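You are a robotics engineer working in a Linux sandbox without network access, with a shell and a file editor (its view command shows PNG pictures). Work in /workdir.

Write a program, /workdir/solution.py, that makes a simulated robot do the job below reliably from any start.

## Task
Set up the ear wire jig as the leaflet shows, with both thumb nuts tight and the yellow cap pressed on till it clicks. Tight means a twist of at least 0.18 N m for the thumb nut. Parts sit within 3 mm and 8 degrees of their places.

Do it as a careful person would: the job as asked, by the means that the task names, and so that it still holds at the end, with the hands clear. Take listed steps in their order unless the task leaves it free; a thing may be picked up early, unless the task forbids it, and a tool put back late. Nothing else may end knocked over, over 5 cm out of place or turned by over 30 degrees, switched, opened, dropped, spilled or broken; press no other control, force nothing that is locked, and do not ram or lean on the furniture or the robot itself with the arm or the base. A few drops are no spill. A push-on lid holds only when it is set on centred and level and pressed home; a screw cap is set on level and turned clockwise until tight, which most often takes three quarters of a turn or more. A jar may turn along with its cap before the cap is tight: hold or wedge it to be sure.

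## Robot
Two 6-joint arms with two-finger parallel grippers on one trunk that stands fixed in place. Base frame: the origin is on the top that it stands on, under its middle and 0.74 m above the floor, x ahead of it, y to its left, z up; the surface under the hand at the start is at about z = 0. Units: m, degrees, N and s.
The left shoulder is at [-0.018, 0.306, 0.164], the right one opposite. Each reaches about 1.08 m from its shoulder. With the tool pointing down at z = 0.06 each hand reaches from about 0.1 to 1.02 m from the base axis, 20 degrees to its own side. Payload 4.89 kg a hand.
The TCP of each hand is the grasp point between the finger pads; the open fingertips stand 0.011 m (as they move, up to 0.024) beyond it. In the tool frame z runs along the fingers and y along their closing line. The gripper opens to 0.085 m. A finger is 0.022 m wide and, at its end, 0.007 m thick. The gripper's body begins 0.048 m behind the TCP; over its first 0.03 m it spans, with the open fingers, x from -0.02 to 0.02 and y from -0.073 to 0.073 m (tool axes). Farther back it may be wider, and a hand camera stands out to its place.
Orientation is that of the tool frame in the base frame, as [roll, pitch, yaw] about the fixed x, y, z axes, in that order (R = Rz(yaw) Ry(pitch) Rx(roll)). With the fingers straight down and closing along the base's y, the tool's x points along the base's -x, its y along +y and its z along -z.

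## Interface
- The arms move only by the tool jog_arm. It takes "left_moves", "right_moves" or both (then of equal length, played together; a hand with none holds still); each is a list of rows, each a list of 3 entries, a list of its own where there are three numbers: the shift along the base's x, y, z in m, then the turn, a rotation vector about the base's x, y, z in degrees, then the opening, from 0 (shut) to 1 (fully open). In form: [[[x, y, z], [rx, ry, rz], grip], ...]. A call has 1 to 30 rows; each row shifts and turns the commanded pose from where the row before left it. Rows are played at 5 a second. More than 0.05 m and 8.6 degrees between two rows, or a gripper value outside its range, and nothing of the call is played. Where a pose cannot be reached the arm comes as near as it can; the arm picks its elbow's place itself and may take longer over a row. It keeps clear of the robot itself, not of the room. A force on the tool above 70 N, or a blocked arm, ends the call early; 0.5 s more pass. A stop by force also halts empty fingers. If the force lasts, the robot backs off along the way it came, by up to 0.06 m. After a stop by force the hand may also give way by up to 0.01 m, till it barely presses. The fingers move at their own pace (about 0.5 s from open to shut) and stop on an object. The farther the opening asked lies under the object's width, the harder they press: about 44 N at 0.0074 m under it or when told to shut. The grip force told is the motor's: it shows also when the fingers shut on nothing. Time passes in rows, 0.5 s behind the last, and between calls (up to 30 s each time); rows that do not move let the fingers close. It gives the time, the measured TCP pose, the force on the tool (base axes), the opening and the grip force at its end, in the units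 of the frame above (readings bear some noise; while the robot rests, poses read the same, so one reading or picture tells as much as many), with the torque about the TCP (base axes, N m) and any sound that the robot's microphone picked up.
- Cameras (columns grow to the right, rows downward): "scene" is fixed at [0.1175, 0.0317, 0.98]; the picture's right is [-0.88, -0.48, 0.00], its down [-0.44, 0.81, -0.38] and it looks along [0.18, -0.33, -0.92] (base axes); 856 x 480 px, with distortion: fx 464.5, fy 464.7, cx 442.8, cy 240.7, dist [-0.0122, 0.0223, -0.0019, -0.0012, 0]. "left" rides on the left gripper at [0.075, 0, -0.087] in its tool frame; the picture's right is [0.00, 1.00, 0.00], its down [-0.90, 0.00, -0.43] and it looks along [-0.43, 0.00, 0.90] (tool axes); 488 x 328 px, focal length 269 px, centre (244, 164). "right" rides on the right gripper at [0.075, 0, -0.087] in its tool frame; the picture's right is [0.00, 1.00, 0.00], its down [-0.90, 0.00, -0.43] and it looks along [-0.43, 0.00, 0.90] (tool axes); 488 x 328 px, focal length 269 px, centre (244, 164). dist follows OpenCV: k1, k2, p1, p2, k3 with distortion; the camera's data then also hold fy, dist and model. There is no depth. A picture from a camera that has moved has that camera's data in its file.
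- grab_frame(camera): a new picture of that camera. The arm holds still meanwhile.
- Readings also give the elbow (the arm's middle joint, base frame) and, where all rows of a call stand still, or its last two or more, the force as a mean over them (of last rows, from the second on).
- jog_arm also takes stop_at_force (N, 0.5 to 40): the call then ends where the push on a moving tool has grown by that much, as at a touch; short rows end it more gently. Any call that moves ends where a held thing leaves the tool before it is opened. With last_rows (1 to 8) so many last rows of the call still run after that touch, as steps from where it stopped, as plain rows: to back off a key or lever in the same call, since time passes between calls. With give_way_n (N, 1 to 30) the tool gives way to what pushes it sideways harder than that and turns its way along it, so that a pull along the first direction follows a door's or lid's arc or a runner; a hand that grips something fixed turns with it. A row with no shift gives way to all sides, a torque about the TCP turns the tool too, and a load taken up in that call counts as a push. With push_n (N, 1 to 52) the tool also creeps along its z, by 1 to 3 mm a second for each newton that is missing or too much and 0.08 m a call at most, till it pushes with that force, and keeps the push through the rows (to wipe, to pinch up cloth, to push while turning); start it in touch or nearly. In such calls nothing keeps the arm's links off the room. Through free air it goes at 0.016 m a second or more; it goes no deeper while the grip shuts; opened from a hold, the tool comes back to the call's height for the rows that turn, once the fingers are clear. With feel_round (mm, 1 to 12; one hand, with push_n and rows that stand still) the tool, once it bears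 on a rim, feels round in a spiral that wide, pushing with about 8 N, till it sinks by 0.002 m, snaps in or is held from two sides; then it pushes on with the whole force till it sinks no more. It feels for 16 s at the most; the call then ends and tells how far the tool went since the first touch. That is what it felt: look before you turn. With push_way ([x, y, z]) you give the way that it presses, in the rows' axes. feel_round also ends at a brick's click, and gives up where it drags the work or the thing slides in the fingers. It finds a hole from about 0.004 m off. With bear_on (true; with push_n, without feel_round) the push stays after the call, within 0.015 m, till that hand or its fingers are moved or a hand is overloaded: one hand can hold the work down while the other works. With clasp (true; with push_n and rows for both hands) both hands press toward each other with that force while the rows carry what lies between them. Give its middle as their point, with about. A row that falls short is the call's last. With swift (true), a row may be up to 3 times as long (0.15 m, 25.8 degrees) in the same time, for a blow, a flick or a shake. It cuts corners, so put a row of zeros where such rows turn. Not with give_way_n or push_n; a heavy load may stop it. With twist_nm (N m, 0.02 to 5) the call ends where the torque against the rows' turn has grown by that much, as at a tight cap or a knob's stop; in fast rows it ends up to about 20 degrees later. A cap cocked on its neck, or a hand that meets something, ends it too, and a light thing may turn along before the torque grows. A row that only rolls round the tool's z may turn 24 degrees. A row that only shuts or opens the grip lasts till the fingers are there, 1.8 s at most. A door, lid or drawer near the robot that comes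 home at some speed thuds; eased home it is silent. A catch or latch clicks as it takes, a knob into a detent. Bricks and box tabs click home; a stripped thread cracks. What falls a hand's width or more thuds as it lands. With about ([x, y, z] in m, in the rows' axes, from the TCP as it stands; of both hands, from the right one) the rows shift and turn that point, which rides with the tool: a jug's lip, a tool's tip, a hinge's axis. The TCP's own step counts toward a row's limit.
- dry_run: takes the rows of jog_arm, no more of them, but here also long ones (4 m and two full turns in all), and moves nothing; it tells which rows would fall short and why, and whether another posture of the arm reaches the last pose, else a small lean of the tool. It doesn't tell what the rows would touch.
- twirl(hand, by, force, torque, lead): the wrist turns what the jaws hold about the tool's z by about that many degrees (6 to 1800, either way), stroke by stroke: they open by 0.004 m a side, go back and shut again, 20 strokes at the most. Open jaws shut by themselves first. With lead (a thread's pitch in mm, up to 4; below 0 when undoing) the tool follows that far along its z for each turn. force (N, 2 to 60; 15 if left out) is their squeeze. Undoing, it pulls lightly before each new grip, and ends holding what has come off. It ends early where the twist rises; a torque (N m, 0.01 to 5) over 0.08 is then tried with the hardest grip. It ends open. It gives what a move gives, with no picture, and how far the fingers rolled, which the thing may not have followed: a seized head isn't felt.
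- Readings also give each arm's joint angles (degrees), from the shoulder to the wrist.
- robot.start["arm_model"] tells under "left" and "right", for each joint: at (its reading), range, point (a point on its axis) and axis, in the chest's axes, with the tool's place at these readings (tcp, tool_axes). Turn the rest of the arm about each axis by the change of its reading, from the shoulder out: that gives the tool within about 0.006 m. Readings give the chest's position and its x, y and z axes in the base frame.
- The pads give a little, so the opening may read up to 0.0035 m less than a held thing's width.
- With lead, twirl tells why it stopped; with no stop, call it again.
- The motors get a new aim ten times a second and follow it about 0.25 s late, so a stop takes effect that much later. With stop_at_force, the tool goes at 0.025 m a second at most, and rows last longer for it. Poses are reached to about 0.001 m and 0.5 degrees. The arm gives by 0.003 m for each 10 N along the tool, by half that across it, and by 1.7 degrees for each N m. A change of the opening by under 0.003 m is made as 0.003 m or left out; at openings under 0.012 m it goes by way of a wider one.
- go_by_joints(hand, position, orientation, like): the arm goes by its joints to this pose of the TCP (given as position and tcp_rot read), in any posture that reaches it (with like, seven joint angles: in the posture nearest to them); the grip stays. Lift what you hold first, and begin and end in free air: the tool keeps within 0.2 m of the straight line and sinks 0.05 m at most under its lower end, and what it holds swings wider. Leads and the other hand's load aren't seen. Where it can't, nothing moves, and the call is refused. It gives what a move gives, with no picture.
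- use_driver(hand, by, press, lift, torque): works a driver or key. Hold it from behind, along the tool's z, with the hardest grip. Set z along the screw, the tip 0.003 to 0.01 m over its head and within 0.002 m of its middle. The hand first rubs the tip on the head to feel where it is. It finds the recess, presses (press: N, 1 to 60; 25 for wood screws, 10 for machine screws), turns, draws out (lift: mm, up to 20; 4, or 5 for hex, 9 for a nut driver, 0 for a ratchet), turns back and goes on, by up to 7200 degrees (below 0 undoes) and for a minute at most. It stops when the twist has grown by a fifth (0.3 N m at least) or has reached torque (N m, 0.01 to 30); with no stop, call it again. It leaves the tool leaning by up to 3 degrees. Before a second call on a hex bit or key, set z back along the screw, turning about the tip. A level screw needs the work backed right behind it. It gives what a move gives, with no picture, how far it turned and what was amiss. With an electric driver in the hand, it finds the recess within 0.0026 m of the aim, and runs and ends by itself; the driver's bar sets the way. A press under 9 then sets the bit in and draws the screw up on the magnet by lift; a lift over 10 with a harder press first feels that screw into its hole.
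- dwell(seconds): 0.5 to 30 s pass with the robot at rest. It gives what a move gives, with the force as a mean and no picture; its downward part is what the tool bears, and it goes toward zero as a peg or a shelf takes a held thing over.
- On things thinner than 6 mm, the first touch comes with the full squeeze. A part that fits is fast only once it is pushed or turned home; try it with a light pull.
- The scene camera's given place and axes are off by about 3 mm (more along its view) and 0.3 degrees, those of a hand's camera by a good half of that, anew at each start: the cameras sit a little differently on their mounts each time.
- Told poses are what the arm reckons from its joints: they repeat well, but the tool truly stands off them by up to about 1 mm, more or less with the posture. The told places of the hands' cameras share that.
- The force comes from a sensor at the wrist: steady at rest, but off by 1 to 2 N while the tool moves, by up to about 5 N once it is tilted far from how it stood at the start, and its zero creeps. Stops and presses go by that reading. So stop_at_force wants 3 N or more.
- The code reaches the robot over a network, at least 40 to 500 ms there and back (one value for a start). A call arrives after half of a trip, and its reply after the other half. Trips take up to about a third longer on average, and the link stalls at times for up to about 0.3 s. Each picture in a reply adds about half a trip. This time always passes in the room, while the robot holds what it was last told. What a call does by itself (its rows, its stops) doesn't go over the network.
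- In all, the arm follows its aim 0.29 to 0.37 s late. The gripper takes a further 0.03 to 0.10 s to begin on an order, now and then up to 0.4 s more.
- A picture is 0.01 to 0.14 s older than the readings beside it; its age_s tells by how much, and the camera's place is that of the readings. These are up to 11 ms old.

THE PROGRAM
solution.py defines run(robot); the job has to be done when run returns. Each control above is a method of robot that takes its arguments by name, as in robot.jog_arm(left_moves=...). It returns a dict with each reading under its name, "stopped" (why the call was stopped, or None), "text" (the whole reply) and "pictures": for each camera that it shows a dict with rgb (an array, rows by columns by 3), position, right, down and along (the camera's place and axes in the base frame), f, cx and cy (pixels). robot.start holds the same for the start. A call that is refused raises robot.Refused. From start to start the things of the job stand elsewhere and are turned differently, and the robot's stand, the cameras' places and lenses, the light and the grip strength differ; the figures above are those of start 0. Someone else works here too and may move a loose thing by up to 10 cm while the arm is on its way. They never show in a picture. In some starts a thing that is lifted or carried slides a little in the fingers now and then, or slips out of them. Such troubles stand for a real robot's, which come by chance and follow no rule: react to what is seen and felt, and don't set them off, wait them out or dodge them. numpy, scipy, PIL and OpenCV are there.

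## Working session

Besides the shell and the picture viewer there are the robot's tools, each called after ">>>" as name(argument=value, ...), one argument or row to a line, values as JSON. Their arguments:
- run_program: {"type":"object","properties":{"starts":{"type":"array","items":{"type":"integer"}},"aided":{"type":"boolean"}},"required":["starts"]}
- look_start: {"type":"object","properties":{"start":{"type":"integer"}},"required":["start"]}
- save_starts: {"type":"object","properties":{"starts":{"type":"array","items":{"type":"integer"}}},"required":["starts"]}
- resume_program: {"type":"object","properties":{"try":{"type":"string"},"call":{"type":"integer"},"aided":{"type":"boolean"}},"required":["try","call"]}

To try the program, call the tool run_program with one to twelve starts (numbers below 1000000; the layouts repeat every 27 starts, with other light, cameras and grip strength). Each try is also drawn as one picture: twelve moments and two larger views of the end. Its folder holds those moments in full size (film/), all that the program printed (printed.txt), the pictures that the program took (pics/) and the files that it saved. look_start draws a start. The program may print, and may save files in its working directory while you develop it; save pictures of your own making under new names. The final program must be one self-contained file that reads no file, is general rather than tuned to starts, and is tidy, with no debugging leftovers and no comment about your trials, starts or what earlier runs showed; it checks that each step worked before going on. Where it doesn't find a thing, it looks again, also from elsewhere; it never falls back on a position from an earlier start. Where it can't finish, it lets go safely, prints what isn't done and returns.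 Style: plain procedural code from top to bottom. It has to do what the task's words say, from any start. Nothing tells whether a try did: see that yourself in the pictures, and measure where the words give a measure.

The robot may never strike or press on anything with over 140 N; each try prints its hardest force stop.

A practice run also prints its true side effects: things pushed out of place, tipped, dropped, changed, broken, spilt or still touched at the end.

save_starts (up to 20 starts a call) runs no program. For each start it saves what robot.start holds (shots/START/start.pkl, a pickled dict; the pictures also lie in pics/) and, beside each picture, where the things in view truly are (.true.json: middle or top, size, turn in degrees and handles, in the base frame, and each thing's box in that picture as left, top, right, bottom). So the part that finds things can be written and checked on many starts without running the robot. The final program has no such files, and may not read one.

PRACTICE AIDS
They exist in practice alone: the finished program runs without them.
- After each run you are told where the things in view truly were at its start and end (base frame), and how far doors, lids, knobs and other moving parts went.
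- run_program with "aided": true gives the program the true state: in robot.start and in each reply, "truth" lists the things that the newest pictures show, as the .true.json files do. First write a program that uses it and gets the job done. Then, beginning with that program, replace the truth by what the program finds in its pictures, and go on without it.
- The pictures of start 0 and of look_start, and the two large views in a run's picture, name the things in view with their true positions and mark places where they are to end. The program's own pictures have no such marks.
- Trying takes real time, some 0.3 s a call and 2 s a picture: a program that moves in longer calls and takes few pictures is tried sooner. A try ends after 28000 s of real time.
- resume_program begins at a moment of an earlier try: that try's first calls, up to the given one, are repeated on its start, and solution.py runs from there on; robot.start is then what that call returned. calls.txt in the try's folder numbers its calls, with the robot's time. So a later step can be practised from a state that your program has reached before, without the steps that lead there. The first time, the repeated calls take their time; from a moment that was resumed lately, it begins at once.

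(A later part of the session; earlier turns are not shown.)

```bash
cd /workdir && cat dev/src/g_parts.py
```

```text
# ---------------------------------------------------------------- finding the parts

RESTING = np.array([0.003, 0.003, 0.0002, 0.001, 0.001, 0.2])
LEANING = np.array([0.01, 0.01, 0.01, 0.2, 0.2, 0.2])


def thing_at(kind, T, score=1.0):
    return dict(kind=kind, pose=T, solids=placed(T, KINDS[kind]["solids"]), score=score)


def middle_of(thing):
    return thing["solids"][0][0][:3, 3]


def colour_of(thing):
    return KINDS[thing["kind"]]["colour"]


def score_of(thing):
    """How sure a thing is, with a leaning toward upright poses."""
    return thing["score"] + 0.04 * thing["pose"][2, 2]


def jig_so_far(s):
    """The solids of the plate, the rack and the parts that are in their seats."""
    return s["fixtures"][:2] + solids_of(s["seated"])


def grown(solids, by):
    return [(T, half + by, is_round) for T, half, is_round in solids]


def paint(s, view):
    """Add masks to a view: where loose parts can show, the bare bench, and each of the parts' colours."""
    height, width = view["open"].shape
    rays = rays_through(view, np.mgrid[1.5:width:4, 1.5:height:4].T)
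    bench, jig, screens = (first_hit(solids, view["eye"][:3, 3], rays) for solids in (
        s["room"][:1], s["fixtures"] + solids_of(s["seated"]), view["screens"] + s["leaflet"] + s["room"][1:]))
    for name, mask in (("free", np.minimum(bench, jig) < screens), ("bare", bench < np.minimum(jig, screens))):
        mask = cv2.resize(np.uint8(mask), (width, height), interpolation=cv2.INTER_NEAREST)
        view[name] = cv2.erode(mask & view["open"], np.ones((7, 7)))
    image = cv2.GaussianBlur(view["image"], (0, 0), 0.6) + 2
    if view["bare"].sum() > 10000:
        s["bench colour"] = np.median(image[view["bare"] > 0], axis=0)
    red, green, blue = np.moveaxis(image / s["bench colour"], 2, 0)
    light = (red + green + blue) / 3
    metre = view["f"] / view["eye"][2, 3]

    def against(operation, size):
        return light / cv2.morphologyEx(light, operation, np.ones((int(size * metre) | 1,) * 2))

    pit = against(cv2.MORPH_CLOSE, 0.009) < 0.62
    grey = (green > 0.72 * red) & (blue > 0.72 * green) & (blue < 1.6 * red)
    pale = grey & (blue > 0.97 * red) & (light > 0.5)
    view["bright"] = np.uint8(pale & (against(cv2.MORPH_OPEN, 0.028) > 1.24))
    # The plate is often as bright as the roller, which then shows only as an island bounded by edges.
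    even = np.uint8(pale & (cv2.morphologyEx(np.log(light), cv2.MORPH_GRADIENT, np.ones((2, 2))) < 0.07))
    even = cv2.erode(even, np.ones((2, 2)), anchor=(0, 0))
    _, labels, stats, _ = cv2.connectedComponentsWithStats(even, connectivity=4)
    island = cv2.dilate(np.uint8(stats[:, 2:4].max(1) < 0.03 * metre)[labels], np.ones((5, 5)))
    view["colours"] = {name: np.uint8(mask) & view["free"] for name, mask in dict(
        blue=(blue > 1.7 * red) & (blue > 0.25),
        red=green < 0.55 * red,
        gold=(blue < np.interp(light, [1.1, 1.6], [0.63, 0.88]) * green) & (green > 0.62 * red) & ~pit,
        black=grey & (against(cv2.MORPH_CLOSE, 0.028) < 0.55),
        white=view["bright"] & (island | view["bare"])).items()}


def likeness(s, thing, views):
    """How well the views show a thing's colour just where it would be: 0 to 1, None if it is out of sight."""
    kind, body = KINDS[thing["kind"]], thing["solids"][:1]
    top = middle_of(thing)[2] + (np.abs(body[0][0][2, :3]) * body[0][1]).max()
    scores, weights = [], []
    for view in views:
        eye = view["eye"][:3, 3]
        if not sample(view["free"], pixels(view, middle_of(thing))[None, None]):
            continue
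        across = np.linalg.svd([middle_of(thing) - eye])[2][1:] * (length(body[0][1]) + 0.004)
        spots = middle_of(thing) + np.mgrid[-1:1:40j, -1:1:40j].T @ across
        at, rays = pixels(view, spots), spots - eye
        depth, around = first_hit(body, eye, rays), first_hit(grown(body, 0.004), eye, rays) < np.inf
        inside = depth < np.inf
        hits = eye + np.where(inside, depth, 0)[..., None] * rays
        counted = around & (sample(view["free"], at) > 0) & ~(inside & (first_hit(jig_so_far(s), eye, rays) < depth))
        share = (counted & inside).sum() / inside.sum()
        if kind["colour"] == "white":
            counted &= ~inside | (hits[..., 2] > top - 0.003)
        if kind["pinned"]:
            inside &= first_hit(thing["solids"][1:], eye, rays) > depth
        for x, y, radius, z in kind["bores"]:
            inside &= length(hits - apply(thing["pose"], np.array([x, y, z]) * MM)) > radius * MM
        if share > 0.5:
            masks = [view["colours"][kind["colour"]]] + [view["bright"]] * (kind["colour"] == "white")
            scores.append(max((counted & inside & shown).sum() / max(1, (counted & (inside | shown)).sum())
                              for shown in (sample(mask, at) > 0 for mask in masks)))
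            weights.append(share ** 2 / length(middle_of(thing) - eye))
    return np.average(scores, weights=weights) if scores else None


def part_edges(kind):
    drawing = KINDS[kind]
    return lambda eye: outline(drawing["solids"], drawing["bores"], eye, 0.0015 if drawing["round"] else 0.003)


def groove_vote(view, T):
    """Above zero if a view shows the grey groove across a wire guide's top, below zero if the top is plain."""
    spots = apply(T, np.mgrid[-6:6.1:0.5, -7:7.1, 12:13].T[0] * MM)
    if angle_between(view["eye"][:3, 3] - T[:3, 3], T[:3, 2]) > 72 or not in_sight(view, spots[:, 12]).all():
        return 0
    red, _, blue = sample(view["image"], pixels(view, spots), cv2.INTER_LINEAR).mean(0).T + 2
    contrast = (red / blue)[6:-6].max() - (red / blue)[[0, -1]].max()
    return min(contrast - 0.08, 0.2) * (contrast > -0.04)


def flat_vote(view, T):
    """Above zero if a view shows a thumb nut's top to be flat, below zero if it shows the step of a boss there."""
    turn, radius = np.mgrid[0:2 * np.pi:25j, 5.5:10.2:6j]
    spots = apply(T, np.dstack([radius * np.cos(turn), radius * np.sin(turn), 15 + 0 * turn]) * MM)
    if angle_between(view["eye"][:3, 3] - T[:3, 3], T[:3, 2]) > 58 or not in_sight(view, spots[:, -1]).all():
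        return 0
    light = np.log(sample(view["image"], pixels(view, spots), cv2.INTER_LINEAR).sum(2) + 6)
    bends = np.abs(light[:, :2] + light[:, 4:] - 2 * light[:, 2:4]).max(1)
    return max(0.3 - np.percentile(bends, 90), -0.3)


def pin_vote(view, T, kind):
    """Above zero if a view shows a part's colour hidden where its pin would stand before its head."""
    eye, spots = view["eye"][:3, 3], apply(T, np.linspace(0, 0.0135, 12)[:, None] * UP)
    depth = first_hit(grown(placed(T, KINDS[kind]["solids"][:1]), -MM), eye, spots - eye)
    free, shown = (sample(mask, pixels(view, spots)[None])[0]
                   for mask in (view["free"], view["colours"][KINDS[kind]["colour"]]))
    return (free * (0.2 - shown))[(depth > 1) & (depth < np.inf)].sum()


def right_way_round(kind, T, views):
    """A part's pose, turned over if several views show that its groove, boss or pin is on the other side."""
    if len(views) > 1 and kind == "wire guide":
        return max(T, T @ pose(z=0.012, roll=180), key=lambda each: sum(groove_vote(view, each) for view in views))
    if len(views) > 1 and kind == "thumb nut":
        return max(T, T @ pose(z=0.015, roll=180), key=lambda each: sum(flat_vote(view, each) for view in views))
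    if len(views) > 1 and KINDS[kind]["pinned"]:
        over = T @ pose(z=2 * KINDS[kind]["solids"][0][0][2, 3], roll=180)
        votes = np.array([pin_vote(view, over, kind) for view in views])
        if (votes > 0).sum() > 1 and votes.sum() > max(0, sum(pin_vote(view, T, kind) for view in views)):
            return over
    return T


def can_be_there(s, thing):
    """Whether a thing is clear of all that is fixed.  Only a pin may be sunk, in the rack or a hole of the plate."""
    tip = apply(inverse(s["jig"]), thing["pose"][:3, 3])
    at_a_hole = distance(RACK, tip) < 0 or length(np.array([*HOLES.values()]) * MM - tip[:2]).min() < 0.004
    rim = rim_points(thing["solids"][:1] if KINDS[thing["kind"]]["pinned"] and at_a_hole else thing["solids"])
    return min(distance(solid, rim).min() for solid in PEDESTAL + s["room"] + s["fixtures"][:2]) > -0.004


def refined(s, thing, views, spread=RESTING, reaches=(5, 3.5, 2.5, 1.5)):
    """A thing fitted to the edges in the nearest views, and scored by its edges and colour, if it can be there."""
    views = [view for view in views if in_sight(view, middle_of(thing)[None], s["room"] + s["leaflet"])[0]]
    views = sorted(views, key=lambda view: length(view["eye"][:3, 3] - middle_of(thing)))[:4]
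    T, _, support = fit(views, part_edges(thing["kind"]), thing["pose"], spread, reaches, jig_so_far(s))
    thing = thing_at(thing["kind"], right_way_round(thing["kind"], T, views))
    score = np.sqrt(can_be_there(s, thing) * support * (likeness(s, thing, views) or 0))
    return dict(thing, score=score, support=support)


def polished(s, thing, views, spread=RESTING):
    """The best of several fits that begin a little beside a thing's pose."""
    for _ in range(3):
        about = pose(*middle_of(thing))
        turn = 0.003 / length(rim_points(thing["solids"]) - middle_of(thing)).max()
        steps = np.diag([0.003] * 3 + [turn] * 3)[spread > 0.002]
        starts = [about @ nudge(step) @ inverse(about) @ thing["pose"] for step in np.vstack([steps, -steps])]
        best = max((refined(s, thing_at(thing["kind"], T), views, spread) for T in starts), key=score_of)
        if best["score"] < thing["score"] + 0.03:
            break
        thing = best
    return thing


def rests(kind, yaws):
    """The poses in which a part can rest on a level top at z = 0."""
    if KINDS[kind]["round"]:
        turns = [pose(), pose(pitch=180)] + [pose(pitch=90, yaw=yaw) for yaw in yaws]
    else:
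        turns = [pose(yaw=yaw) for yaw in yaws]
    return [shifted(T, -part_balls(kind, T)[:, 2].min() * UP) for T in turns]


def level_under(s, point):
    return max(0.0, 0.1 - first_hit(jig_so_far(s), np.r_[point[:2], 0.1], -UP[None])[0])


def centroid(view, kind, T):
    """The middle of the patch that a part's coloured body makes in a view."""
    rim = rim_points(placed(T, KINDS[kind]["solids"][:1]))
    moments = cv2.moments(cv2.convexHull(np.float32(pixels(view, rim))))
    return np.array([moments["m10"], moments["m01"]]) / moments["m00"]


def stretch(view, spots):
    """The heading, in degrees, and the length of a patch."""
    flat = on_level(view, spots, 0.01)[:, :2]
    x, y = np.linalg.eigh(np.cov(flat.T))[1][:, 1]
    return np.degrees(np.arctan2(y, x)), np.ptp(flat @ [x, y])


def identify(s, view, spots, colour, views):
    """The part, at rest on a level top, that best explains a patch in a view, going by all the views."""
    heading, extent = stretch(view, spots)
    guesses = []
    for kind, drawing in KINDS.items():
        if drawing["colour"] != colour or not 0.3 < extent / (2 * length(drawing["solids"][0][1])) < 2.5:
            continue
        for T in rests(kind, heading + (np.arange(0, 360, 30) if drawing["round"] else np.r_[-5:6:5, 175:186:5])):
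            body, whole = (T @ drawing["solids"][0][0])[:3, 3], part_balls(kind, T)[:, :3].mean(0)
            may_sink = T[2, 2] > 0.9 and drawing["pinned"]
            for level, sunk in [(0, 0), (PLATE_TOP, 0), (0.032, 0)] + [(PLATE_TOP, 0.014)] * bool(may_sink):
                middle, top = (on_level(view, spots.mean(0), level - sunk + body[2] * n) for n in (1, 2))
                if abs(level_under(s, middle - body + whole) - level) < 0.004:
                    guess = shifted(T, middle - body)
                    shifts = [middle - on_level(view, centroid(view, kind, guess), middle[2])]
                    # Of a white part, often the top alone stands out.
                    shifts += [(top - middle) * [1, 1, 0]] if colour == "white" else []
                    guesses += [thing_at(kind, shifted(guess, shift)) for shift in shifts]
    hunch = None
    for some, least in (([view], 0.4), (views, 0.3)):
        scores = np.array([likeness(s, guess, some) or 0 for guess in guesses])
        hunch = dict(guesses[scores.argmax()], score=scores.max() / 2) if guesses else hunch
        guesses = [guesses[i] for i in np.argsort(-scores) if scores[i] > max(least, scores.max() - 0.2)]
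    found = sorted((refined(s, guess, views) for guess in guesses[:12]), key=score_of)
    if found and 0.35 < found[-1]["score"] < 0.8:
        found = [polished(s, thing, views) for thing in found[-1 if len(views) > 4 else -4:]]
    return max(found, key=score_of, default=hunch)


def identify_askew(s, view, spots, kind, views):
    """The pose of a part that best explains a patch, if it may lean or lie on anything."""
    body = KINDS[kind]["solids"][:1]
    if KINDS[kind]["round"]:
        turns = [pose(pitch=np.degrees(np.arccos(z)), yaw=137.5 * i) for i, z in enumerate(np.linspace(1, -1, 50))]
    else:
        turns = [pose(roll=roll, pitch=pitch, yaw=stretch(view, spots)[0])
                 for roll in range(0, 360, 45) for pitch in (-15, 0, 15, 90, 165, 180, 195)]
    guesses = []
    for T in turns:
        things = [thing_at(kind, shifted(T, on_level(view, spots.mean(0), height) - (T @ body[0][0])[:3, 3]))
                  for height in np.arange(0.007, 0.055, 0.006)]
        guesses.append(max((dict(thing, score=likeness(s, thing, views) or 0) for thing in things), key=score_of))
    least = max(0.35, max(guess["score"] for guess in guesses) - 0.25)
    found = []
    for guess in guesses:
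        if guess["score"] > least:
            T = fit(views, lambda eye: outline(body, [], eye), guess["pose"], LEANING, (7, 4), jig_so_far(s))[0]
            found.append(refined(s, guess if KINDS[kind]["round"] else thing_at(kind, T), views, LEANING))
    found = [polished(s, thing, views, LEANING) for thing in sorted(found, key=score_of)[-3:]]
    return max(found, key=score_of, default=None)


def patches(s, views):
    """The patches of colour in the views, as (view, pixels, colour), the best seen first."""
    found = []
    for view in views:
        inner = cv2.erode(view["free"], np.ones((5, 5)), borderValue=0)
        for colour, mask in view["colours"].items():
            count, labels, stats, centres = cv2.connectedComponentsWithStats(
                cv2.morphologyEx(mask, cv2.MORPH_OPEN, np.ones((3, 3))))
            for label in range(1, count):
                place = on_level(view, centres[label], 0.01)
                depth = (place - view["eye"][:3, 3]) @ view["eye"][:3, 2]
                if stats[label, 4] * (depth / view["f"]) ** 2 > 9e-5 and length(place - s["jig"][:3, 3]) < 0.56:
                    spots = np.argwhere(labels == label)
                    rank = length(place - view["eye"][:3, 3]) + (not inner[tuple(spots.T)].all())
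                    found.append((rank + 2 * (colour in ("black", "white")), view, spots[:, ::-1], colour))
    return [patch[1:] for patch in sorted(found, key=lambda patch: patch[0])]


def covers(things, view, spots):
    solids = grown(solids_of(things), 0.003)
    rays = rays_through(view, spots[::len(spots) // 50 + 1])
    return (first_hit(solids, view["eye"][:3, 3], rays) < np.inf).mean() > 0.6


def gap_between(thing, other):
    """The gap between two things, going by their rims and middles; below zero where they overlap."""
    return min(distance(solid, np.vstack([rim_points(b["solids"]), middle_of(b)])).min()
               for a, b in ((thing, other), (other, thing)) for solid in a["solids"])


def enter(s, thing):
    """List a thing as loose, unless its place is better explained by one that is listed."""
    rivals = [other for other in s["loose"] if gap_between(thing, other) < -0.0035]
    if all(thing["score"] > other["score"] for other in rivals):
        s["loose"] = without(s["loose"], rivals) + [thing]


def take_stock(s, views):
    """Bring the list of loose things up to date with new views.  What is no part is kept as a stranger."""
    for view in views:
        paint(s, view)
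    doubtful = []
    for thing in list(s["loose"]):
        score = likeness(s, thing, views)
        if score is not None and score < 0.65:
            doubtful.append(thing)
            thing["score"] = min(thing["score"], (thing["score"] + score) / 2)
            if score < 0.3:
                s["loose"] = without(s["loose"], [thing])
    for name in ("strangers", "hunches"):
        s[name] = [thing for thing in s[name]
                   if not any(in_sight(view, middle_of(thing)[None], margin=40)[0] for view in views)]
    unknown = []
    for view, spots, colour in patches(s, views):
        known = [thing for thing in without(s["loose"], doubtful) + s["seated"]
                 if colour in (colour_of(thing), "black", "white")]
        if not covers(known, view, spots):
            thing = identify(s, view, spots, colour, views)
            if thing and thing["score"] > 0.5:
                enter(s, thing)
                continue
            if thing:
                s["hunches"].append(thing)
            if colour != "white" and view["bare"][tuple(spots.T[::-1])].mean() > 0.9:
                unknown.append((view, spots))
    for view, spots in unknown:
        (x, y), size, yaw = cv2.minAreaRect(np.float32(on_level(view, spots, 0.008)[:, :2] / MM))
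        if min(size) > 12 and not covers(s["loose"] + s["strangers"], view, spots):
            box = pose(x * MM, y * MM, 0.007, yaw=yaw), np.r_[size, 14] * MM / 2, False
            s["strangers"].append(dict(solids=[box]))


def survey(s, views=()):
    """Look the whole bench over, each time from other places."""
    views, turn = list(views), next(s["turns"])
    lean, side, away, near = [(0, None, 0.3, -0.16), (28, 90, 0.3, -0.2), (15, 270, 0.36, -0.12)][turn % 3]
    ys = np.linspace(0.3, -0.3, 4) if turn == 0 else np.linspace(0.42, -0.3, 5)
    for x, y in [(0.1, y) for y in ys] + [(near, y) for y in ys[::-1]]:
        with contextlib.suppress(NoWay):
            views.append(look_at(s, apply(s["jig"], [x, y, 0.01]), away, lean, side))
    take_stock(s, views)


def look_round(s, thing, lean=28, views=()):
    """Add two close views of a thing, from new sides, to some views."""
    rim = rim_points(thing["solids"])
    point, away = (rim.min(0) + rim.max(0)) / 2, 0.18 + 0.4 * np.ptp(rim, axis=0).max()
    for _ in range(2):
        views = [*views, look_at(s, point, away, lean, unlike=views)]
        paint(s, views[-1])
    return views


def examine(s, thing, kind):
    """Look closely at where a thing was seen, and list anew what lies there.

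    If nothing sure is seen at rest there, more views are taken, and a part of that kind is sought in any pose.
    """
    def here(point):
        return length((point - middle_of(thing))[:2]) < 0.035

    views = []
    for _ in range(2):
        views = look_round(s, thing, views=views)
        s["loose"] = [other for other in s["loose"] if gap_between(thing, other) > -0.0035]
        take_stock(s, views)
        again = refined(s, thing, views)
        if again["score"] > 0.5:
            enter(s, again)
        best = max((other["score"] for other in s["loose"]
                    if here(middle_of(other)) and colour_of(other) == KINDS[kind]["colour"]), default=0.45)
        if best > 0.76:
            return
    near = [(view, spots) for view, spots, colour in patches(s, views)
            if colour == KINDS[kind]["colour"] and here(on_level(view, spots.mean(0), middle_of(thing)[2]))]
    for view, spots in near[:2]:
        askew = identify_askew(s, view, spots, kind, views)
        if askew and askew["score"] > best + 0.06:
            best = askew["score"]
            enter(s, askew)


def among(thing, places):
    return sum(length((middle_of(thing) - place)[:2]) < 0.03 for place in places)


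def trust(s, thing):
    """How sure a thing is one of the jig's parts: less so where a grip has failed, or far off among other work."""
    far_off = np.interp(length(middle_of(thing) - s["jig"][:3, 3]), [0.38, 0.44], [0, 0.12])
    return thing["score"] - far_off - min(0.04 * among(thing, s["tried"]), 0.16)


def find(s, kind):
    """A loose part of a kind, freshly seen from close by.  The longer the search, the less sure it has to be."""
    def turn(thing):
        on_the_jig = distance(s["fixtures"][0], middle_of(thing)) < 0.025
        return -trust(s, thing) - (on_the_jig and trust(s, thing) > 0.7)

    ever = []
    for least in (0.69, 0.65, 0.61, 0.57, 0.54):
        lately = []
        for looks_left in range(8, -1, -1):
            things = sorted((thing for thing in s["loose"] if thing["kind"] == kind), key=turn)
            leads = [thing for thing in things if not among(thing, lately)]
            for thing in without(things, leads):
                if trust(s, thing) > (least + 0.06 if leads and looks_left else least):
                    return thing
            leads += sorted((thing for thing in s["loose"] + s["hunches"] if colour_of(thing) == KINDS[kind]["colour"]
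                             and 0.2 < trust(s, thing) < 0.75 and not among(thing, ever)), key=turn)
            if not leads or not looks_left:
                break
            lately.append(middle_of(leads[0]))
            ever.append(middle_of(leads[0]))
            leads[0]["score"] = min(leads[0]["score"], 0.5)
            with contextlib.suppress(NoWay):
                examine(s, leads[0], kind)
        survey(s)
    raise Lost(f"no {kind} was found")
```

```bash
cd /workdir && cat dev/src/b_drawings.py dev/src/h_planning.py
```

```text
# ---------------------------------------------------------------- drawings

# The jig's frame lies on the bench under the plate's middle: x to the far side, y to the left.
PLATE_TOP = 0.020
PLATE = block(-69, 69, -110, 110, 0, 20)
RACK = block(-59, 51, -312.5, -177.5, 0, 20)
HOLES = {row + str(i + 1): (x, 34 - 34 * i) for row, x in (("A", 8), ("B", -26)) for i in range(4)}
POSTS = [drum(21, 82, 3, 20, 43), drum(-47, 82, 3, 20, 43), drum(47, 34, 5, 20, 40),
         drum(56.8, -45, 3, 20, 27), drum(37.2, -45, 3, 20, 27)]
LUGS = [block(-21, 3, -132, 132, 0, 2.5), drum(-9, 122, 5, 0, 6), drum(-9, -122, 5, 0, 6),
        block(-81, 73, -256, -234, 0, 2.5), drum(-70, -245, 5, 0, 6), drum(62, -245, 5, 0, 6)]
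BENCH = block(-390, 414, -410, 1400, -100, 0)
CLUTTER = block(-2000, 2000, -2000, 2000, -100, 36)
# Two walls, the window's sill and frame, and the stand of the next work place.
WALLS = [block(-2000, 2000, -900, -425, -800, 2000), block(414, 900, -900, 2000, -800, 2000),
         block(-2000, -204, -500, -197, 256, 293), block(-2000, -225, -500, -340, 256, 2000),
         block(205, 450, 490, 930, 0, 275)]

# The leaflet's frame lies in the middle of its foot, x up its face and z out of it.
LEAFLET_LEAN = 61.5
LEAFLET = block(0, 300, -211, 211, -8, 0)
LEAFLET_ROOM = block(-4, 305, -215, 215, -12, 2)
LEAFLET_STAND = block(70, 195, -215, 215, 0, 120)

# Each part stands on z = 0 of its own frame and looks the same after a turn by repeat degrees.  Its
# first solid has its colour.  Bores are (x, y, radius, z of the mouth).  Holds, the places to grip it
# by, are (x, z, roll, yaw, width, height, cost).  It meets its seat entry mm before it is home, and
# stands proud by so many mm until it is fastened.
PIN = drum(0, 0, 3.9, 0, 13.5)
KINDS = {
    "wire guide": dict(
        colour="blue", round=False, repeat=180, pinned=False, entry=23, proud=0,
        solids=[block(-50, 50, -12, 12, 0, 12)],
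        bores=[(x, 0, 3.6, z) for x in (-34, 34) for z in (0, 12)],
        holds=[(x, 6, 0, 0, 24, 12, x / 50) for x in (0, 18, 36)] + [(x, 6, 90, 0, 12, 24, 1) for x in (0, 22)]),
    "thumb nut": dict(
        colour="gold", round=True, repeat=15, pinned=False, entry=11, proud=6,
        solids=[drum(0, 0, 12.6, 4.4, 15), drum(0, 0, 7, 0, 4.4)],
        bores=[(0, 0, 3.3, 0), (0, 0, 3.3, 15)], holds=[(0, 9.5, 0, 0, 25.5, 11, 0)]),
    "bending lever": dict(
        colour="red", round=False, repeat=360, pinned=False, entry=20, proud=0,
        solids=[block(104.5, 164, -7.5, 7.5, 0, 15.5), block(10, 104.5, -6, 6, 0, 12),
                drum(0, 0, 12, 0, 12), drum(45, 0, 3, 12, 26)],
        bores=[(0, 0, 5.4, 0), (0, 0, 5.4, 12)],
        holds=[(x, 6, 0, 0, 12, 12, abs(x - 60) / 40) for x in (32, 45, 60, 74, 88)]
        + [(45, 19, 0, 90, 6, 14, 2), (62, 6, 90, 0, 12, 12, 1), (88, 6, 90, 0, 12, 12, 1)]),
    "pivot cap": dict(
        colour="gold", round=True, repeat=15, pinned=False, entry=8, proud=2,
        solids=[drum(0, 0, 10.6, 1, 11.8), drum(0, 0, 9.3, 11.8, 14.2), drum(0, 0, 9.7, 0, 1)],
        bores=[(0, 0, 5, 0)], holds=[(0, 6.2, 0, 0, 22, 12, 0)]),
    "nylon roller": dict(
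        colour="white", round=True, repeat=15, pinned=False, entry=14, proud=0,
        solids=[drum(0, 0, 9.9, 0, 14)],
        bores=[(0, 0, 3.4, 0), (0, 0, 3.4, 14)], holds=[(0, 7, 0, 0, 20, 14, 0)]),
    "small former": dict(
        colour="red", round=True, repeat=15, pinned=True, entry=14, proud=0,
        solids=[drum(0, 0, 10.8, 13.5, 33.3), PIN], bores=[], holds=[(0, 24, 0, 0, 22, 19, 0)]),
    "large former": dict(
        colour="gold", round=True, repeat=15, pinned=True, entry=14, proud=0,
        solids=[drum(0, 0, 16.7, 13.5, 33.5), PIN], bores=[], holds=[(0, 24, 0, 0, 34, 19, 0)]),
    "stop peg": dict(
        colour="black", round=True, repeat=15, pinned=True, entry=14, proud=0,
        solids=[drum(0, 0, 6.3, 13.5, 32.8), PIN], bores=[], holds=[(0, 24, 0, 0, 13, 19, 0)]),
}

# What the leaflet shows, in its order: each part and its seat in the jig's frame.
STEPS = [
    ("wire guide", pose(-0.013, 0.082, 0.020)),
    ("thumb nut", pose(0.021, 0.082, 0.032)),
    ("thumb nut", pose(-0.047, 0.082, 0.032)),
    ("bending lever", pose(0.047, 0.034, 0.020, yaw=-90)),
    ("pivot cap", pose(0.047, 0.034, 0.032)),
    ("nylon roller", pose(0.047, -0.011, 0.032)),
] + [(kind, pose(*np.array(HOLES[hole]) * MM, 0.006)) for kind, hole in (
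    ("small former", "A2"), ("large former", "B3"),
    ("stop peg", "B1"), ("stop peg", "A4"), ("stop peg", "B4"))]


# ---------------------------------------------------------------- choosing a grip

RELEASE = 0.006
SHOVE = 0.04


def raised(T):
    return shifted(T, 0.03 * UP)


def backed_off(T):
    """Where the hand waits before it goes by way of raised(T) to a pose, and where it returns to."""
    return shifted(raised(T), -0.025 * T[..., :3, 2])


def way_down(T):
    """The pose to travel to before going down to T, and the poses beyond it."""
    return backed_off(T), [raised(T), shifted(T, 0.012 * UP), T]


def alike(kind):
    """The turns that leave a part as it was."""
    return np.array([pose(yaw=yaw) for yaw in range(0, 360, KINDS[kind]["repeat"])])


@functools.cache
def grips(kind):
    """Ways to hold a part: costs, lower for surer ones, tool poses in the part's frame, widths and openings."""
    found = []
    for x, z, roll, yaw, width, height, dislike in KINDS[kind]["holds"]:
        middle = pose(x * MM, 0, z * MM, roll=roll, yaw=yaw)
        line = apply(middle, np.linspace(-UP, UP, 40) * height / 2 * MM)
        tip = fingertip(width * MM)
        for flip, upend, tilt, past, over in itertools.product(
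                (0,) if KINDS[kind]["round"] else (0, 180), (0, 180), range(-80, 91, 10),
                (4.5, 8, 11, 15, 19), (-1.5, 1.8, 3, 5.5)):
            # The fingertip reaches so far past the hold's middle, and stays so far over its lower edge.
            T = pose(pitch=tilt) @ DOWN
            end = (past - 11 * abs(T[0, 0])) * (1 if tilt < 0 else -1), 0, over + 11 * abs(T[2, 0]) - height / 2
            T = middle @ pose(pitch=upend, yaw=flip) @ shifted(T, np.array(end) * MM - tip * T[:3, 2])
            across, _, along = apply(inverse(T), line).T
            on_pad = (np.abs(across) < 0.011) & (along < tip)
            if height * on_pad.mean() > 5.5:
                cost = 24 / (height * on_pad.mean()) + 80 * abs(across[on_pad].mean()) + dislike
                found += [(cost + extra, T, width * MM, (width + slack) * MM) for slack, extra in ((10, 0), (5, 1.2))]
    if KINDS[kind]["round"]:
        # A part that lies close along something else can still be taken by its two ends.
        tall = rim_points(KINDS[kind]["solids"])[:, 2].max()
        for side, past in itertools.product((-6, 0, 6), (2, 4, 8)):
            T = pose(z=tall / 2, roll=90, yaw=-90) @ shifted(DOWN, [side * MM, 0, fingertip(tall) - past * MM])
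            found.append((6 + abs(side) / 10 - past / 5, T, tall, tall + 0.006))
    return [np.array(column) for column in zip(*found)]


def leaning(T):
    """A cost for tool poses that do not point straight down."""
    lean = angle_between(T[..., :3, 2], -UP)
    return np.where(lean < 72, lean / 25, np.inf)


def cramped(s, T, opening, solids, most=np.inf):
    """For tool poses, a cost for leaning and for want of room on the way down to them; inf if it is above most."""
    lean = leaning(T)
    cost = lean.copy()
    for passing in (T, backed_off(T), shifted(T, 0.012 * UP), raised(T)):
        rows = cost < most
        hand, arm = clearance(s, passing[rows], opening, solids, enough=0.006)
        tight = np.maximum(0, 1.3 - hand / 0.004) ** 2 + np.maximum(0, 1.2 - arm / 0.007) ** 2
        cost[rows] = np.where((hand > 0.0012) & (arm > -0.003), np.maximum(cost[rows], lean[rows] + tight), np.inf)
    return np.where(cost < most, cost, np.inf)


def ways_to_take(s, thing, goals, solids, spare=2):
    """Ways to take a thing so that it can be set down in one of the goals: the best, and some that cost more."""
    costs, in_part, widths, openings = grips(thing["kind"])
    takes = thing["pose"] @ alike(thing["kind"]) @ in_part[:, None]
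    puts = goals @ in_part[:, None]
    untaken = costs + leaning(puts).min(1)
    at_least = untaken + leaning(takes).min(1)
    ways, limit = [], 100
    for batch in np.array_split(np.argsort(at_least), len(costs) // 30):
        for opening in np.unique(openings[batch[at_least[batch] < limit]]):
            some = batch[(openings[batch] == opening) & np.isfinite(at_least[batch])]
            take = cramped(s, takes[some], opening, solids, (limit - untaken[some])[:, None]) + costs[some, None]
            put = cramped(s, puts[some], widths[some[0]] + RELEASE, solids, limit - take.min(1, keepdims=True))
            swing = (joints_for(takes[some])[:, :, None] - joints_for(puts[some])[:, None]) * JOINT_WEIGHTS
            total = take[:, :, None] + put[:, None] + length(swing) / 2
            limit = min(limit, total.min() + spare)
            ways += [dict(cost=total[i, j].min(), take=takes[some[i], j], put=puts[some[i], total[i, j].argmin()],
                          grip=in_part[some[i]], width=widths[some[i]], opening=opening, goals=goals)
                     for i, j in np.argwhere(total.min(2) <= limit)]
    ways.sort(key=lambda way: way["cost"])
    varied, counts = [], Counter()
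    for way in ways:
        attitude = tuple(np.round(way["take"][:3, :3], 2).flat)
        counts[attitude] += 1
        varied += [way] * (counts[attitude] < 3)
    return varied[:50]


def least_cost(ways):
    return ways[0]["cost"] if ways else np.inf


def handiness(spots, solids):
    """A score for spots on the bench: with room round them and above them, and not too near the arm's base."""
    low, high = (np.min([distance(solid, spots + up * UP) for solid in solids], axis=0) for up in (0, 0.25))
    return np.minimum(low, 0.09) + 0.2 * np.minimum(high, 0.22) + 0.3 * np.minimum(length(spots - SHOULDER), 0.45)


def resting_places(s, kind, T, solids):
    """Poses for a part, tilted as in T and turned all ways, on a handy spot of the bench."""
    spots = apply(s["jig"], np.mgrid[-0.22:0.15:0.01, -0.3:0.275:0.01, 0:1].reshape(3, -1).T)
    spot = spots[handiness(spots, without(solids, s["room"][:1])).argmax()]
    rim = part_balls(kind, T)[:, :3]
    T = shifted(T, -np.r_[rim[:, :2].mean(0), rim[:, 2].min()])
    return np.array([pose(*spot, yaw=yaw) @ T for yaw in range(0, 360, 30)])


def plan(s, thing, seats):
    """Ways to take a thing to its seat, or else to a resting place from which that is easier."""
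    kind, solids = thing["kind"], obstacles(s, [thing])
    ways, goals = ways_to_take(s, thing, seats, solids), seats
    for pitch, bother in ((0, 1.5), (90, 2.5 if KINDS[kind]["round"] else 8)):
        if least_cost(ways) < 7:
            break
        if pitch and kind == "bending lever":
            # A lever that lies on its side is set down aslant, and tips onto its foot.
            aslant = np.vstack([resting_places(s, kind, pose(roll=roll), solids) for roll in (-45, 45)])
            return ways or ways_to_take(s, thing, shifted(aslant, 0.003 * UP), solids)
        places = resting_places(s, kind, pose(pitch=pitch), solids)
        distinct = places[:1] if KINDS[kind]["round"] and not pitch else places
        onward = np.resize([least_cost(ways_to_take(s, thing_at(kind, T), goals, solids, 0)) for T in distinct], 12)
        for limit in onward.min() + np.array([0.3, 1.5])[:len(distinct)]:
            handy = places[onward < limit]
            handy = np.vstack([handy, handy @ pose(yaw=180)]) if pitch else handy
            if len(handy) and limit + bother < least_cost(ways):
                detours = ways_to_take(s, thing, handy, solids)
                ways += [dict(way, cost=max(way["cost"], limit) + bother) for way in detours]
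                ways.sort(key=lambda way: way["cost"])
        goals = np.vstack([goals, places[np.isfinite(onward)]])
    return ways


def passes(thing, first, last, solids):
    """Whether a thing can go from one shift of its place to another without running into the solids."""
    points = np.vstack([rim_points(thing["solids"]), middle_of(thing)])
    gaps = gap_to_solids(points + np.linspace(first, last, 9)[:, None], np.zeros(len(points)), solids)
    return gaps.min() >= min(gaps[0] - 0.001, 0.002)


def higher_than(level, solids):
    return [solid for solid in solids if rim_points([solid])[:, 2].max() > level + 0.002]


def way_out(s, thing, tool, width):
    """The least sideways shift that brings a gripped thing out from under the fitted parts, if there is one."""
    solids, fitted = obstacles(s, [thing]), grown(solids_of(s["seated"]), 0.003)
    around = higher_than(rim_points(thing["solids"])[:, 2].min(), solids)
    for far, yaw in itertools.product(np.arange(0, 0.05, 0.005), range(0, 360, 15)):
        shift = far * pose(yaw=yaw)[:3, 0]
        if passes(thing, shift, shift + 0.035 * UP, fitted) and passes(thing, 0, shift, around):
            passing = np.array([shifted(tool, share * shift) for share in (0.5, 1)])
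            if not far or np.isfinite(cramped(s, passing, width, solids)).all():
                return shift
    return np.zeros(3)


def ways_to_shove(s, thing):
    """Ways to push a thing along, the most useful first: poses of the shut hand behind it, and the hand's shift."""
    solids, rim = obstacles(s, [thing]), rim_points(thing["solids"])
    middle = rim.mean(0)
    level = level_under(s, middle)
    around = higher_than(level, solids)
    headings = np.array([pose(yaw=yaw) for yaw in range(0, 360, 15)])
    for heading in headings[np.argsort(-handiness(middle + SHOVE * headings[:, :3, 0], around))]:
        ahead = heading[:3, 0]
        if not passes(thing, 0, SHOVE * ahead, around):
            continue
        rear = 0.2 - first_hit(grown(thing["solids"], 0.002), middle - 0.2 * ahead, ahead[None])[0]
        poses = np.array([heading @ pose(roll=roll, pitch=pitch) @ pose(yaw=yaw) @ DOWN for roll, pitch, yaw in
                          itertools.product(range(-45, 46, 15), range(-45, 46, 15), range(0, 360, 90))])
        poses = shifted(poses, middle * [1, 1, 0] - fingertip(0) * poses[:, :3, 2])
        poses = shifted(poses, np.outer(level - carried(poses, hand_balls(0))[..., 2].min(1), UP))
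        for height, back in itertools.product((0.0025, rim[:, 2].max() - level - 0.008), (0.012, 0.022)):
            starts, shift = shifted(poses, height * UP - (rear + back) * ahead), (back + SHOVE - 0.009) * ahead
            for share in (0.5, 1):
                starts = starts[np.isfinite(cramped(s, shifted(starts, share * shift), 0, solids))]
            yield starts, shift


def ways_to_tug(s, thing):
    """Ways to pinch a thing's edge from beside it, the most useful first.

    Each is an opening, a pose to come down in with the hand laid low, and the poses on its way in from there
    in which the pads reach over the thing's edge.
    """
    solids, body = obstacles(s, [thing]), rim_points(thing["solids"][:1])
    headings = np.array([pose(*body.mean(0)[:2], yaw=yaw) for yaw in range(0, 360, 5)])
    widths = np.ptp(headings[:, :3, 1] @ body.T, axis=1)
    merit = handiness(headings[:, :3, 3] + SHOVE * headings[:, :3, 0], higher_than(0, solids)) - widths
    for i, pitch, yaw in itertools.product(np.argsort(-merit)[:24], (60, 45), (0, 180)):
        opening = round(widths[i] + 0.008, 3)
        T = headings[i] @ pose(pitch=pitch) @ pose(z=fingertip(opening), yaw=yaw) @ DOWN
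        T = shifted(T, (0.0025 - carried(T[None], hand_balls(opening))[..., 2].min()) * UP)
        way = np.array([shifted(T, out * headings[i, :3, 0]) for out in np.arange(SHOVE, -0.005, -0.0015)])
        hand, arm = clearance(s, way, opening, solids)
        free = np.logical_and.accumulate((hand > 0.0012) & (arm > -0.005))
        over = carried(inverse(way), body)[..., 2].min(1) < fingertip(opening) - 0.003
        if (free & over).any() and np.isfinite(cramped(s, way[:1], opening, obstacles(s))[0]):
            yield opening, way[0], way[free & over]


def stand_over(s, poses, opening, solids):
    """Go to above the handiest of some tool poses that the arm can get to; tell which, or None."""
    cost = cramped(s, poses, opening, solids)
    cost += length((joints_for(poses) - joints_for(s["aim"])) * JOINT_WEIGHTS) / 2
    for i in np.argsort(cost)[:12]:
        if np.isfinite(cost[i]) and travel(s, *way_down(poses[i])):
            return poses[i]
    return None
```

```bash
cd /workdir && ls runs/072_start330 && ls runs/072_start330/pics | grep png | tail -50 | tr '\n' ' '; grep -n "left the tool" runs/072_start330/calls.txt | cut -c1-200; tail -5 runs/072_start330/calls.txt | cut -c1-200
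```

```text
calls.txt
film
film.png
pics
printed.txt
solution.py
837_right.png 840_right.png 843_right.png 846_right.png 850_right.png 854_right.png 857_right.png 860_right.png 863_right.png 866_right.png 869_right.png 872_right.png 875_right.png 878_right.png 881_right.png 884_right.png 887_right.png 891_right.png 894_right.png 897_right.png 900_right.png 903_right.png 907_right.png 911_right.png 915_right.png 926_right.png 929_right.png 932_right.png 935_right.png 938_right.png 941_right.png 944_right.png 947_right.png 951_right.png 954_right.png 957_right.png 960_right.png 963_right.png 966_right.png 969_right.png 972_right.png 975_right.png 978_right.png 981_right.png 984_right.png 987_right.png 990_right.png 993_right.png 996_right.png 999_right.png 1046 2279.1 s dry_run
1047 2281.0 s jog_arm
1048 2283.5 s dwell
1049 2283.6 s dry_run
1050 2287.1 s jog_arm
```

```bash
cd /workdir && cat dev/src/e_camera.py; cat dev/pics_at.py; cat dev/final_views.py
```

```text
# ---------------------------------------------------------------- the hand camera


def pixels(view, points):
    """Where points lie in a view, in array coordinates."""
    local = (points - view["eye"][:3, 3]) @ view["eye"][:3, :3]
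    return view["f"] * local[..., :2] / np.maximum(local[..., 2:], 0.01) + view["centre"]


def rays_through(view, at):
    flat = (np.asarray(at, float) - view["centre"]) / view["f"]
    return flat @ view["eye"][:3, :2].T + view["eye"][:3, 2]


def on_level(view, at, height):
    """The points at a height that are seen at these pixels."""
    rays = rays_through(view, at)
    return view["eye"][:3, 3] + rays * (height - view["eye"][2, 3]) / np.minimum(rays[..., 2:], -1e-6)


def sample(image, at, mode=cv2.INTER_NEAREST):
    """An image's values at rows of pixels; zero outside of it."""
    return cv2.remap(image, np.float32(at), None, mode)


def arm_solids(T):
    """The arm's links as round solids, a little larger than they are."""
    solids = []
    for a, b, radius in arm_at(joints_for(T))[1][:6]:
        middle = pose(*(a + b) / 2)
        middle[:3, :3] = np.linalg.svd([b - a])[2][::-1].T
        solids.append((middle, np.array([radius, radius, length(b - a) / 2 + radius]) + 0.008, True))
    return solids


def told_pose(picture):
    T = pose(*picture["position"])
    T[:3, :3] = Rotation.from_matrix(np.c_[picture["right"], picture["down"], picture["along"]]).as_matrix()
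    return T


def make_view(s, picture):
    """A picture with its camera's pose and a mask of where the hand is not in the way."""
    told = told_pose(picture)
    view = dict(told=told, eye=told @ s["mount"], f=picture["f"], tool=told @ inverse(s["camera"]),
                centre=np.array([picture["cx"], picture["cy"]]) - 0.5,
                image=cv2.GaussianBlur(np.float32(picture["rgb"]), (0, 0), 0.6),
                open=np.ones(picture["rgb"].shape[:2], np.uint8),
                screens=arm_solids(s["tool"]) + PEDESTAL + TRUNK)
    balls = hand_balls(s["width"])
    rim = np.vstack([np.eye(3), -np.eye(3)])
    for side, (near, far) in itertools.product((-1, 1), ((-0.026, 1), (-0.08, -0.005))):
        some = balls[(side * balls[:, 1] >= 0) & (balls[:, 2] > near) & (balls[:, 2] < far)]
        at = pixels(view, apply(s["tool"], (some[:, None, :3] + some[:, None, 3:] * rim).reshape(-1, 3)))
        cv2.fillConvexPoly(view["open"], cv2.convexHull(np.int32(np.round(at))), 0)
    return view


def snap(s):
    return make_view(s, s["robot"].grab_frame(camera="right")["pictures"]["right"])


def look_at(s, point, away, lean=0, side=None, yaw=None, unlike=()):
    """Take a picture of a point from about that far away, and lean degrees off straight above.

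    Where it can, the camera stands on the given side of the point (a bearing in degrees), with the
    tool at the given yaw, and sees the point from another direction than the views in unlike did.
    """
    stands = [(0, 0)] + list(itertools.product((15, 28, 40), range(0, 360, 30)))
    leans, sides, yaws, aways = np.array([(*stand, turn, away * more) for stand in stands
                                          for turn in range(0, 360, 30) for more in (1, 1.3)]).T
    bearing = np.radians(sides)
    tipped = Rotation.from_rotvec(leans[:, None] * np.c_[-np.sin(bearing), np.cos(bearing), 0 * bearing], degrees=True)
    toward = tipped.apply(UP)
    T = np.tile(np.eye(4), (len(leans), 1, 1))
    T[:, :3, :3] = (tipped * Rotation.from_euler("yz", np.c_[0 * yaws + 199, yaws], degrees=True)).as_matrix()
    T[:, :3, 3] = point + aways[:, None] * toward - T[:, :3, :3] @ CAMERA_AT
    cost = length((joints_for(T) - joints_for(s["aim"])) * JOINT_WEIGHTS)
    cost += np.abs(leans - lean) / 25 + 3 * (aways / away - 1)
    for wanted, offered in ((side, sides), (yaw, yaws)):
        if wanted is not None:
            cost += np.abs((offered - wanted + 180) % 360 - 180) / 30
    for view in unlike:
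        cost += np.maximum(0, 1 - angle_between(toward, view["eye"][:3, 3] - point) / 35) * 4
    screens = PEDESTAL + TRUNK + s["room"][1:] + s["leaflet"]
    for spot in apply(pose(*point), [(0, 0, 0), (0.02, 0, 0), (-0.02, 0, 0), (0, 0.02, 0), (0, -0.02, 0)]):
        cost += first_hit(screens, spot, toward) < aways
    for some in np.array_split(np.argsort(cost), 15):
        hand, arm = clearance(s, T[some], max(s["opening"], s["width"]), obstacles(s) + [CLUTTER], s["held"])
        for i in some[(hand > 0.02) & (arm > 0.008)][:8]:
            if first_hit(arm_solids(T[i]), point, toward[i:i + 1])[0] > aways[i] and travel(s, T[i]):
                return snap(s)
    raise NoWay("there is no way to get a look")


def outline(solids, bores, eye, spacing=0.002):
    """Points and tangents along the edges of solids and of their bores that are seen from the eye."""
    points, tangents = [], []

    def line(a, b):
        count = int(length(b - a) / spacing) + 1
        points.append(a + (b - a) * (np.arange(count)[:, None] + 0.5) / count)
        tangents.append(np.tile(unit(b - a), (count, 1)))

    def ring(T, radius, z):
        a = np.linspace(0, 2 * np.pi, max(12, int(2 * np.pi * radius / spacing)), endpoint=False)
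        points.append(apply(T, np.c_[radius * np.cos(a), radius * np.sin(a), z + 0 * a]))
        tangents.append(np.c_[-np.sin(a), np.cos(a), 0 * a] @ T[:3, :3].T)

    for T, half, is_round in solids:
        if is_round:
            x, y, _ = (eye - T[:3, 3]) @ T[:3, :3]
            for sign in (-1, 1):
                ring(T, half[0], sign * half[2])
                if np.hypot(x, y) > half[0]:
                    a = np.arctan2(y, x) + sign * np.arccos(half[0] / np.hypot(x, y))
                    line(*apply(T, [(np.cos(a), np.sin(a), z) * half for z in (-1, 1)]))
        else:
            for axis, u, v in itertools.product(range(3), (-1, 1), (-1, 1)):
                line(*apply(T, np.roll([[-1, u, v], [1, u, v]], axis, 1) * half))
    for x, y, radius, z in bores:
        ring(shifted(np.eye(4), [x * MM, y * MM, 0]), radius * MM, z * MM)
    points, tangents = np.vstack(points), np.vstack(tangents)
    rays = unit(points - eye)
    aside = 0.003 * unit(np.cross(rays, tangents))
    depths = first_hit(solids, eye, np.array([rays, rays + aside, rays - aside]))
    joint = sum(distance(solid, points) < 0.002 for solid in solids) > 1
    seen = (depths[0] > length(points - eye) - 0.0005) & (np.abs((rays * tangents).sum(1)) < 0.96)
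    seen &= ~joint | np.isinf(depths[1:]).any(0)
    return points[seen], tangents[seen]


def nearest_edges(view, points, tangents, reach):
    """For outline points: the picture's normals, how far along them an edge lies, and its strength."""
    at = pixels(view, points)
    normals = unit(pixels(view, points + 1e-4 * tangents) - at) @ [[0, -1], [1, 0]]
    steps = np.arange(-reach - 1, reach + 1.1, 0.5)
    profile = sample(view["image"], at[:, None] + steps[:, None] * normals[:, None], cv2.INTER_CUBIC)
    slope = length(profile[:, 2:] - profile[:, :-2])
    before, here, after = slope[:, :-2], slope[:, 1:-1], slope[:, 2:]
    peaks = here * (here > before) * (here >= after) * np.exp(-0.85 * (steps[2:-2] / reach) ** 2)
    best = np.arange(len(at)), peaks.argmax(1)
    bend = np.minimum(before[best] - 2 * here[best] + after[best], -1e-6)
    return normals, steps[2:-2][best[1]] + 0.25 * (before[best] - after[best]) / bend, peaks[best]


def in_sight(view, points, screens=(), margin=4):
    """Which points are in the picture, with neither the robot nor one of the screens before them."""
    around = margin * np.array([(0, 0), (1, 0), (-1, 0), (0, 1), (0, -1)])
    eye = view["eye"][:3, 3]
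    clear = first_hit(view["screens"] + list(screens), eye, unit(points - eye)) > length(points - eye) - 0.001
    return clear & sample(view["open"], pixels(view, points)[:, None] + around).all(1)


def sighting(view, edges, T, reach, screens):
    """Compare an outline with a view.

    For the points with an edge nearby: how they move across it as the shape and the camera shift
    and turn, how far off it they are, and their normals.  Last, how many points are in sight.
    """
    axes, eye = view["eye"][:3, :3], view["eye"][:3, 3]
    points, tangents = edges(apply(inverse(T), eye))
    points, tangents = apply(T, points), tangents @ T[:3, :3].T
    seen = in_sight(view, points, screens, reach + 1.5)
    normals, misses, strength = nearest_edges(view, points, tangents, reach)
    local = (points - eye) @ axes
    slope = np.c_[normals, -(normals * local[:, :2]).sum(1) / local[:, 2]] * view["f"] / local[:, 2:]
    push = slope @ axes.T
    slopes = np.c_[push, np.cross(points - T[:3, 3], push), -slope, -np.cross(local, slope)]
    used = seen & (strength > 4)
    return slopes[used], misses[used], normals[used], seen.sum()


def solve(slopes, misses, guess, reach):
    """Least squares for unknowns of about unit size, with ever less weight on outliers."""
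    for scale in np.geomspace(reach, 0.3 * reach, 4):
        weighted = slopes.T / (1 + ((misses - slopes @ guess) / scale) ** 2)
        guess = np.linalg.solve(weighted @ slopes + np.eye(len(guess)), weighted @ misses)
    return guess


def fit(views, edges, T, spread, reaches, screens=(), mount_spread=np.zeros(6)):
    """Move a shape, and perhaps the camera on its mount, till its outline lies on the pictures' edges.

    edges(eye) gives the outline in the shape's frame.  The spreads tell how far off each of three
    shifts and three turns may be.  Returns the pose, the mount's change, and the share of the
    outline that has an edge under it.
    """
    spreads = np.r_[spread, mount_spread]
    change, found, mount = np.zeros(12), T, np.eye(4)
    for reach in reaches:
        sightings = [sighting(dict(view, eye=view["eye"] @ mount), edges, found, reach, screens) for view in views]
        if not any(len(misses) for _, misses, _, _ in sightings):
            return found, mount, 0.0
        slopes = np.vstack([each[0] for each in sightings]) * spreads
        misses = np.concatenate([each[1] for each in sightings]) + slopes @ change
        before, change = change, solve(slopes, misses, change, reach)
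        step, mount = nudge((change * spreads)[:6]), nudge((change * spreads)[6:])
        found = shifted(T, step[:3, 3])
        found[:3, :3] = step[:3, :3] @ T[:3, :3]
    on_edge = 0
    for slopes, misses, normals, _ in sightings:
        # Each view may be off by a pixel of its own, as the arm's poses are.
        misses = misses - slopes * spreads @ (change - before)
        shift = solve(normals, misses, np.zeros(2), reaches[-1])
        on_edge += (np.abs(misses - normals @ shift / max(1, length(shift))) < 0.6).sum()
    return found, mount, on_edge / sum(each[3] for each in sightings)


# pics_at.py FOLDER CALL... : the pictures that an unaided try took at these calls
exec(open('/workdir/dev/lib.py').read())
d=sys.argv[1]; G=[int(l.split()[0]) for l in open(d+'/calls.txt') if 'grab_frame' in l]
P=sorted(glob.glob(d+'/pics/*_right.png'),key=lambda p:int(os.path.basename(p).split('_')[0]))[-len(G):]
cam=inverse(pose(0.4508,-0.5362,0.3034,180,0.1,180))@told_pose(picture('/workdir/start0/pics/000_right.png')); ims=[]
for n in map(int,sys.argv[2:]):
    q=picture(P[np.abs(np.array(G)-n).argmin()]); print(n,xyz(told_pose(q)@inverse(cam)))
    im=cv2.resize(q['rgb'],None,fx=.7,fy=.7,interpolation=cv2.INTER_AREA); cv2.putText(im,str(n),(4,18),0,.6,(0,255,255),2); ims.append(im)
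save('/tmp/a.png',grid(ims,4))
# final_views.py RUN : the plate seen from above at the end of each try, from the check_all views
exec(open('dev/lib.py').read())
ims=[]
for d in sorted(glob.glob(f'runs/{sys.argv[1]}_*')):
    k=int(d.split('start')[1]); c=np.array([.33,-.28,.032])+off(k)
    P=sorted(glob.glob(d+'/pics/*_right.png'),key=lambda p:int(os.path.basename(p).split('_')[0]))[-8:]
    best=None
    for p in P[::-1]:
        q=picture(p); v=dict(eye=told_pose(q),f=q['f'],centre=np.array([q['cx'],q['cy']])-.5,image=np.float32(q['rgb']))
        if length(v['eye'][:3,3]-c)>0.24: best=v; break
    x,y=np.mgrid[.085:-.085:230j,.12:-.145:350j]
    im=sample(best['image'],pixels(best,c+np.dstack([x,y,0*x])),cv2.INTER_CUBIC)
    im=np.ascontiguousarray(np.clip(im,0,255).astype(np.uint8)); cv2.putText(im,str(k),(4,18),0,.6,(0,255,255),2); ims.append(im)
save('/tmp/a.png',grid(ims,4))
```

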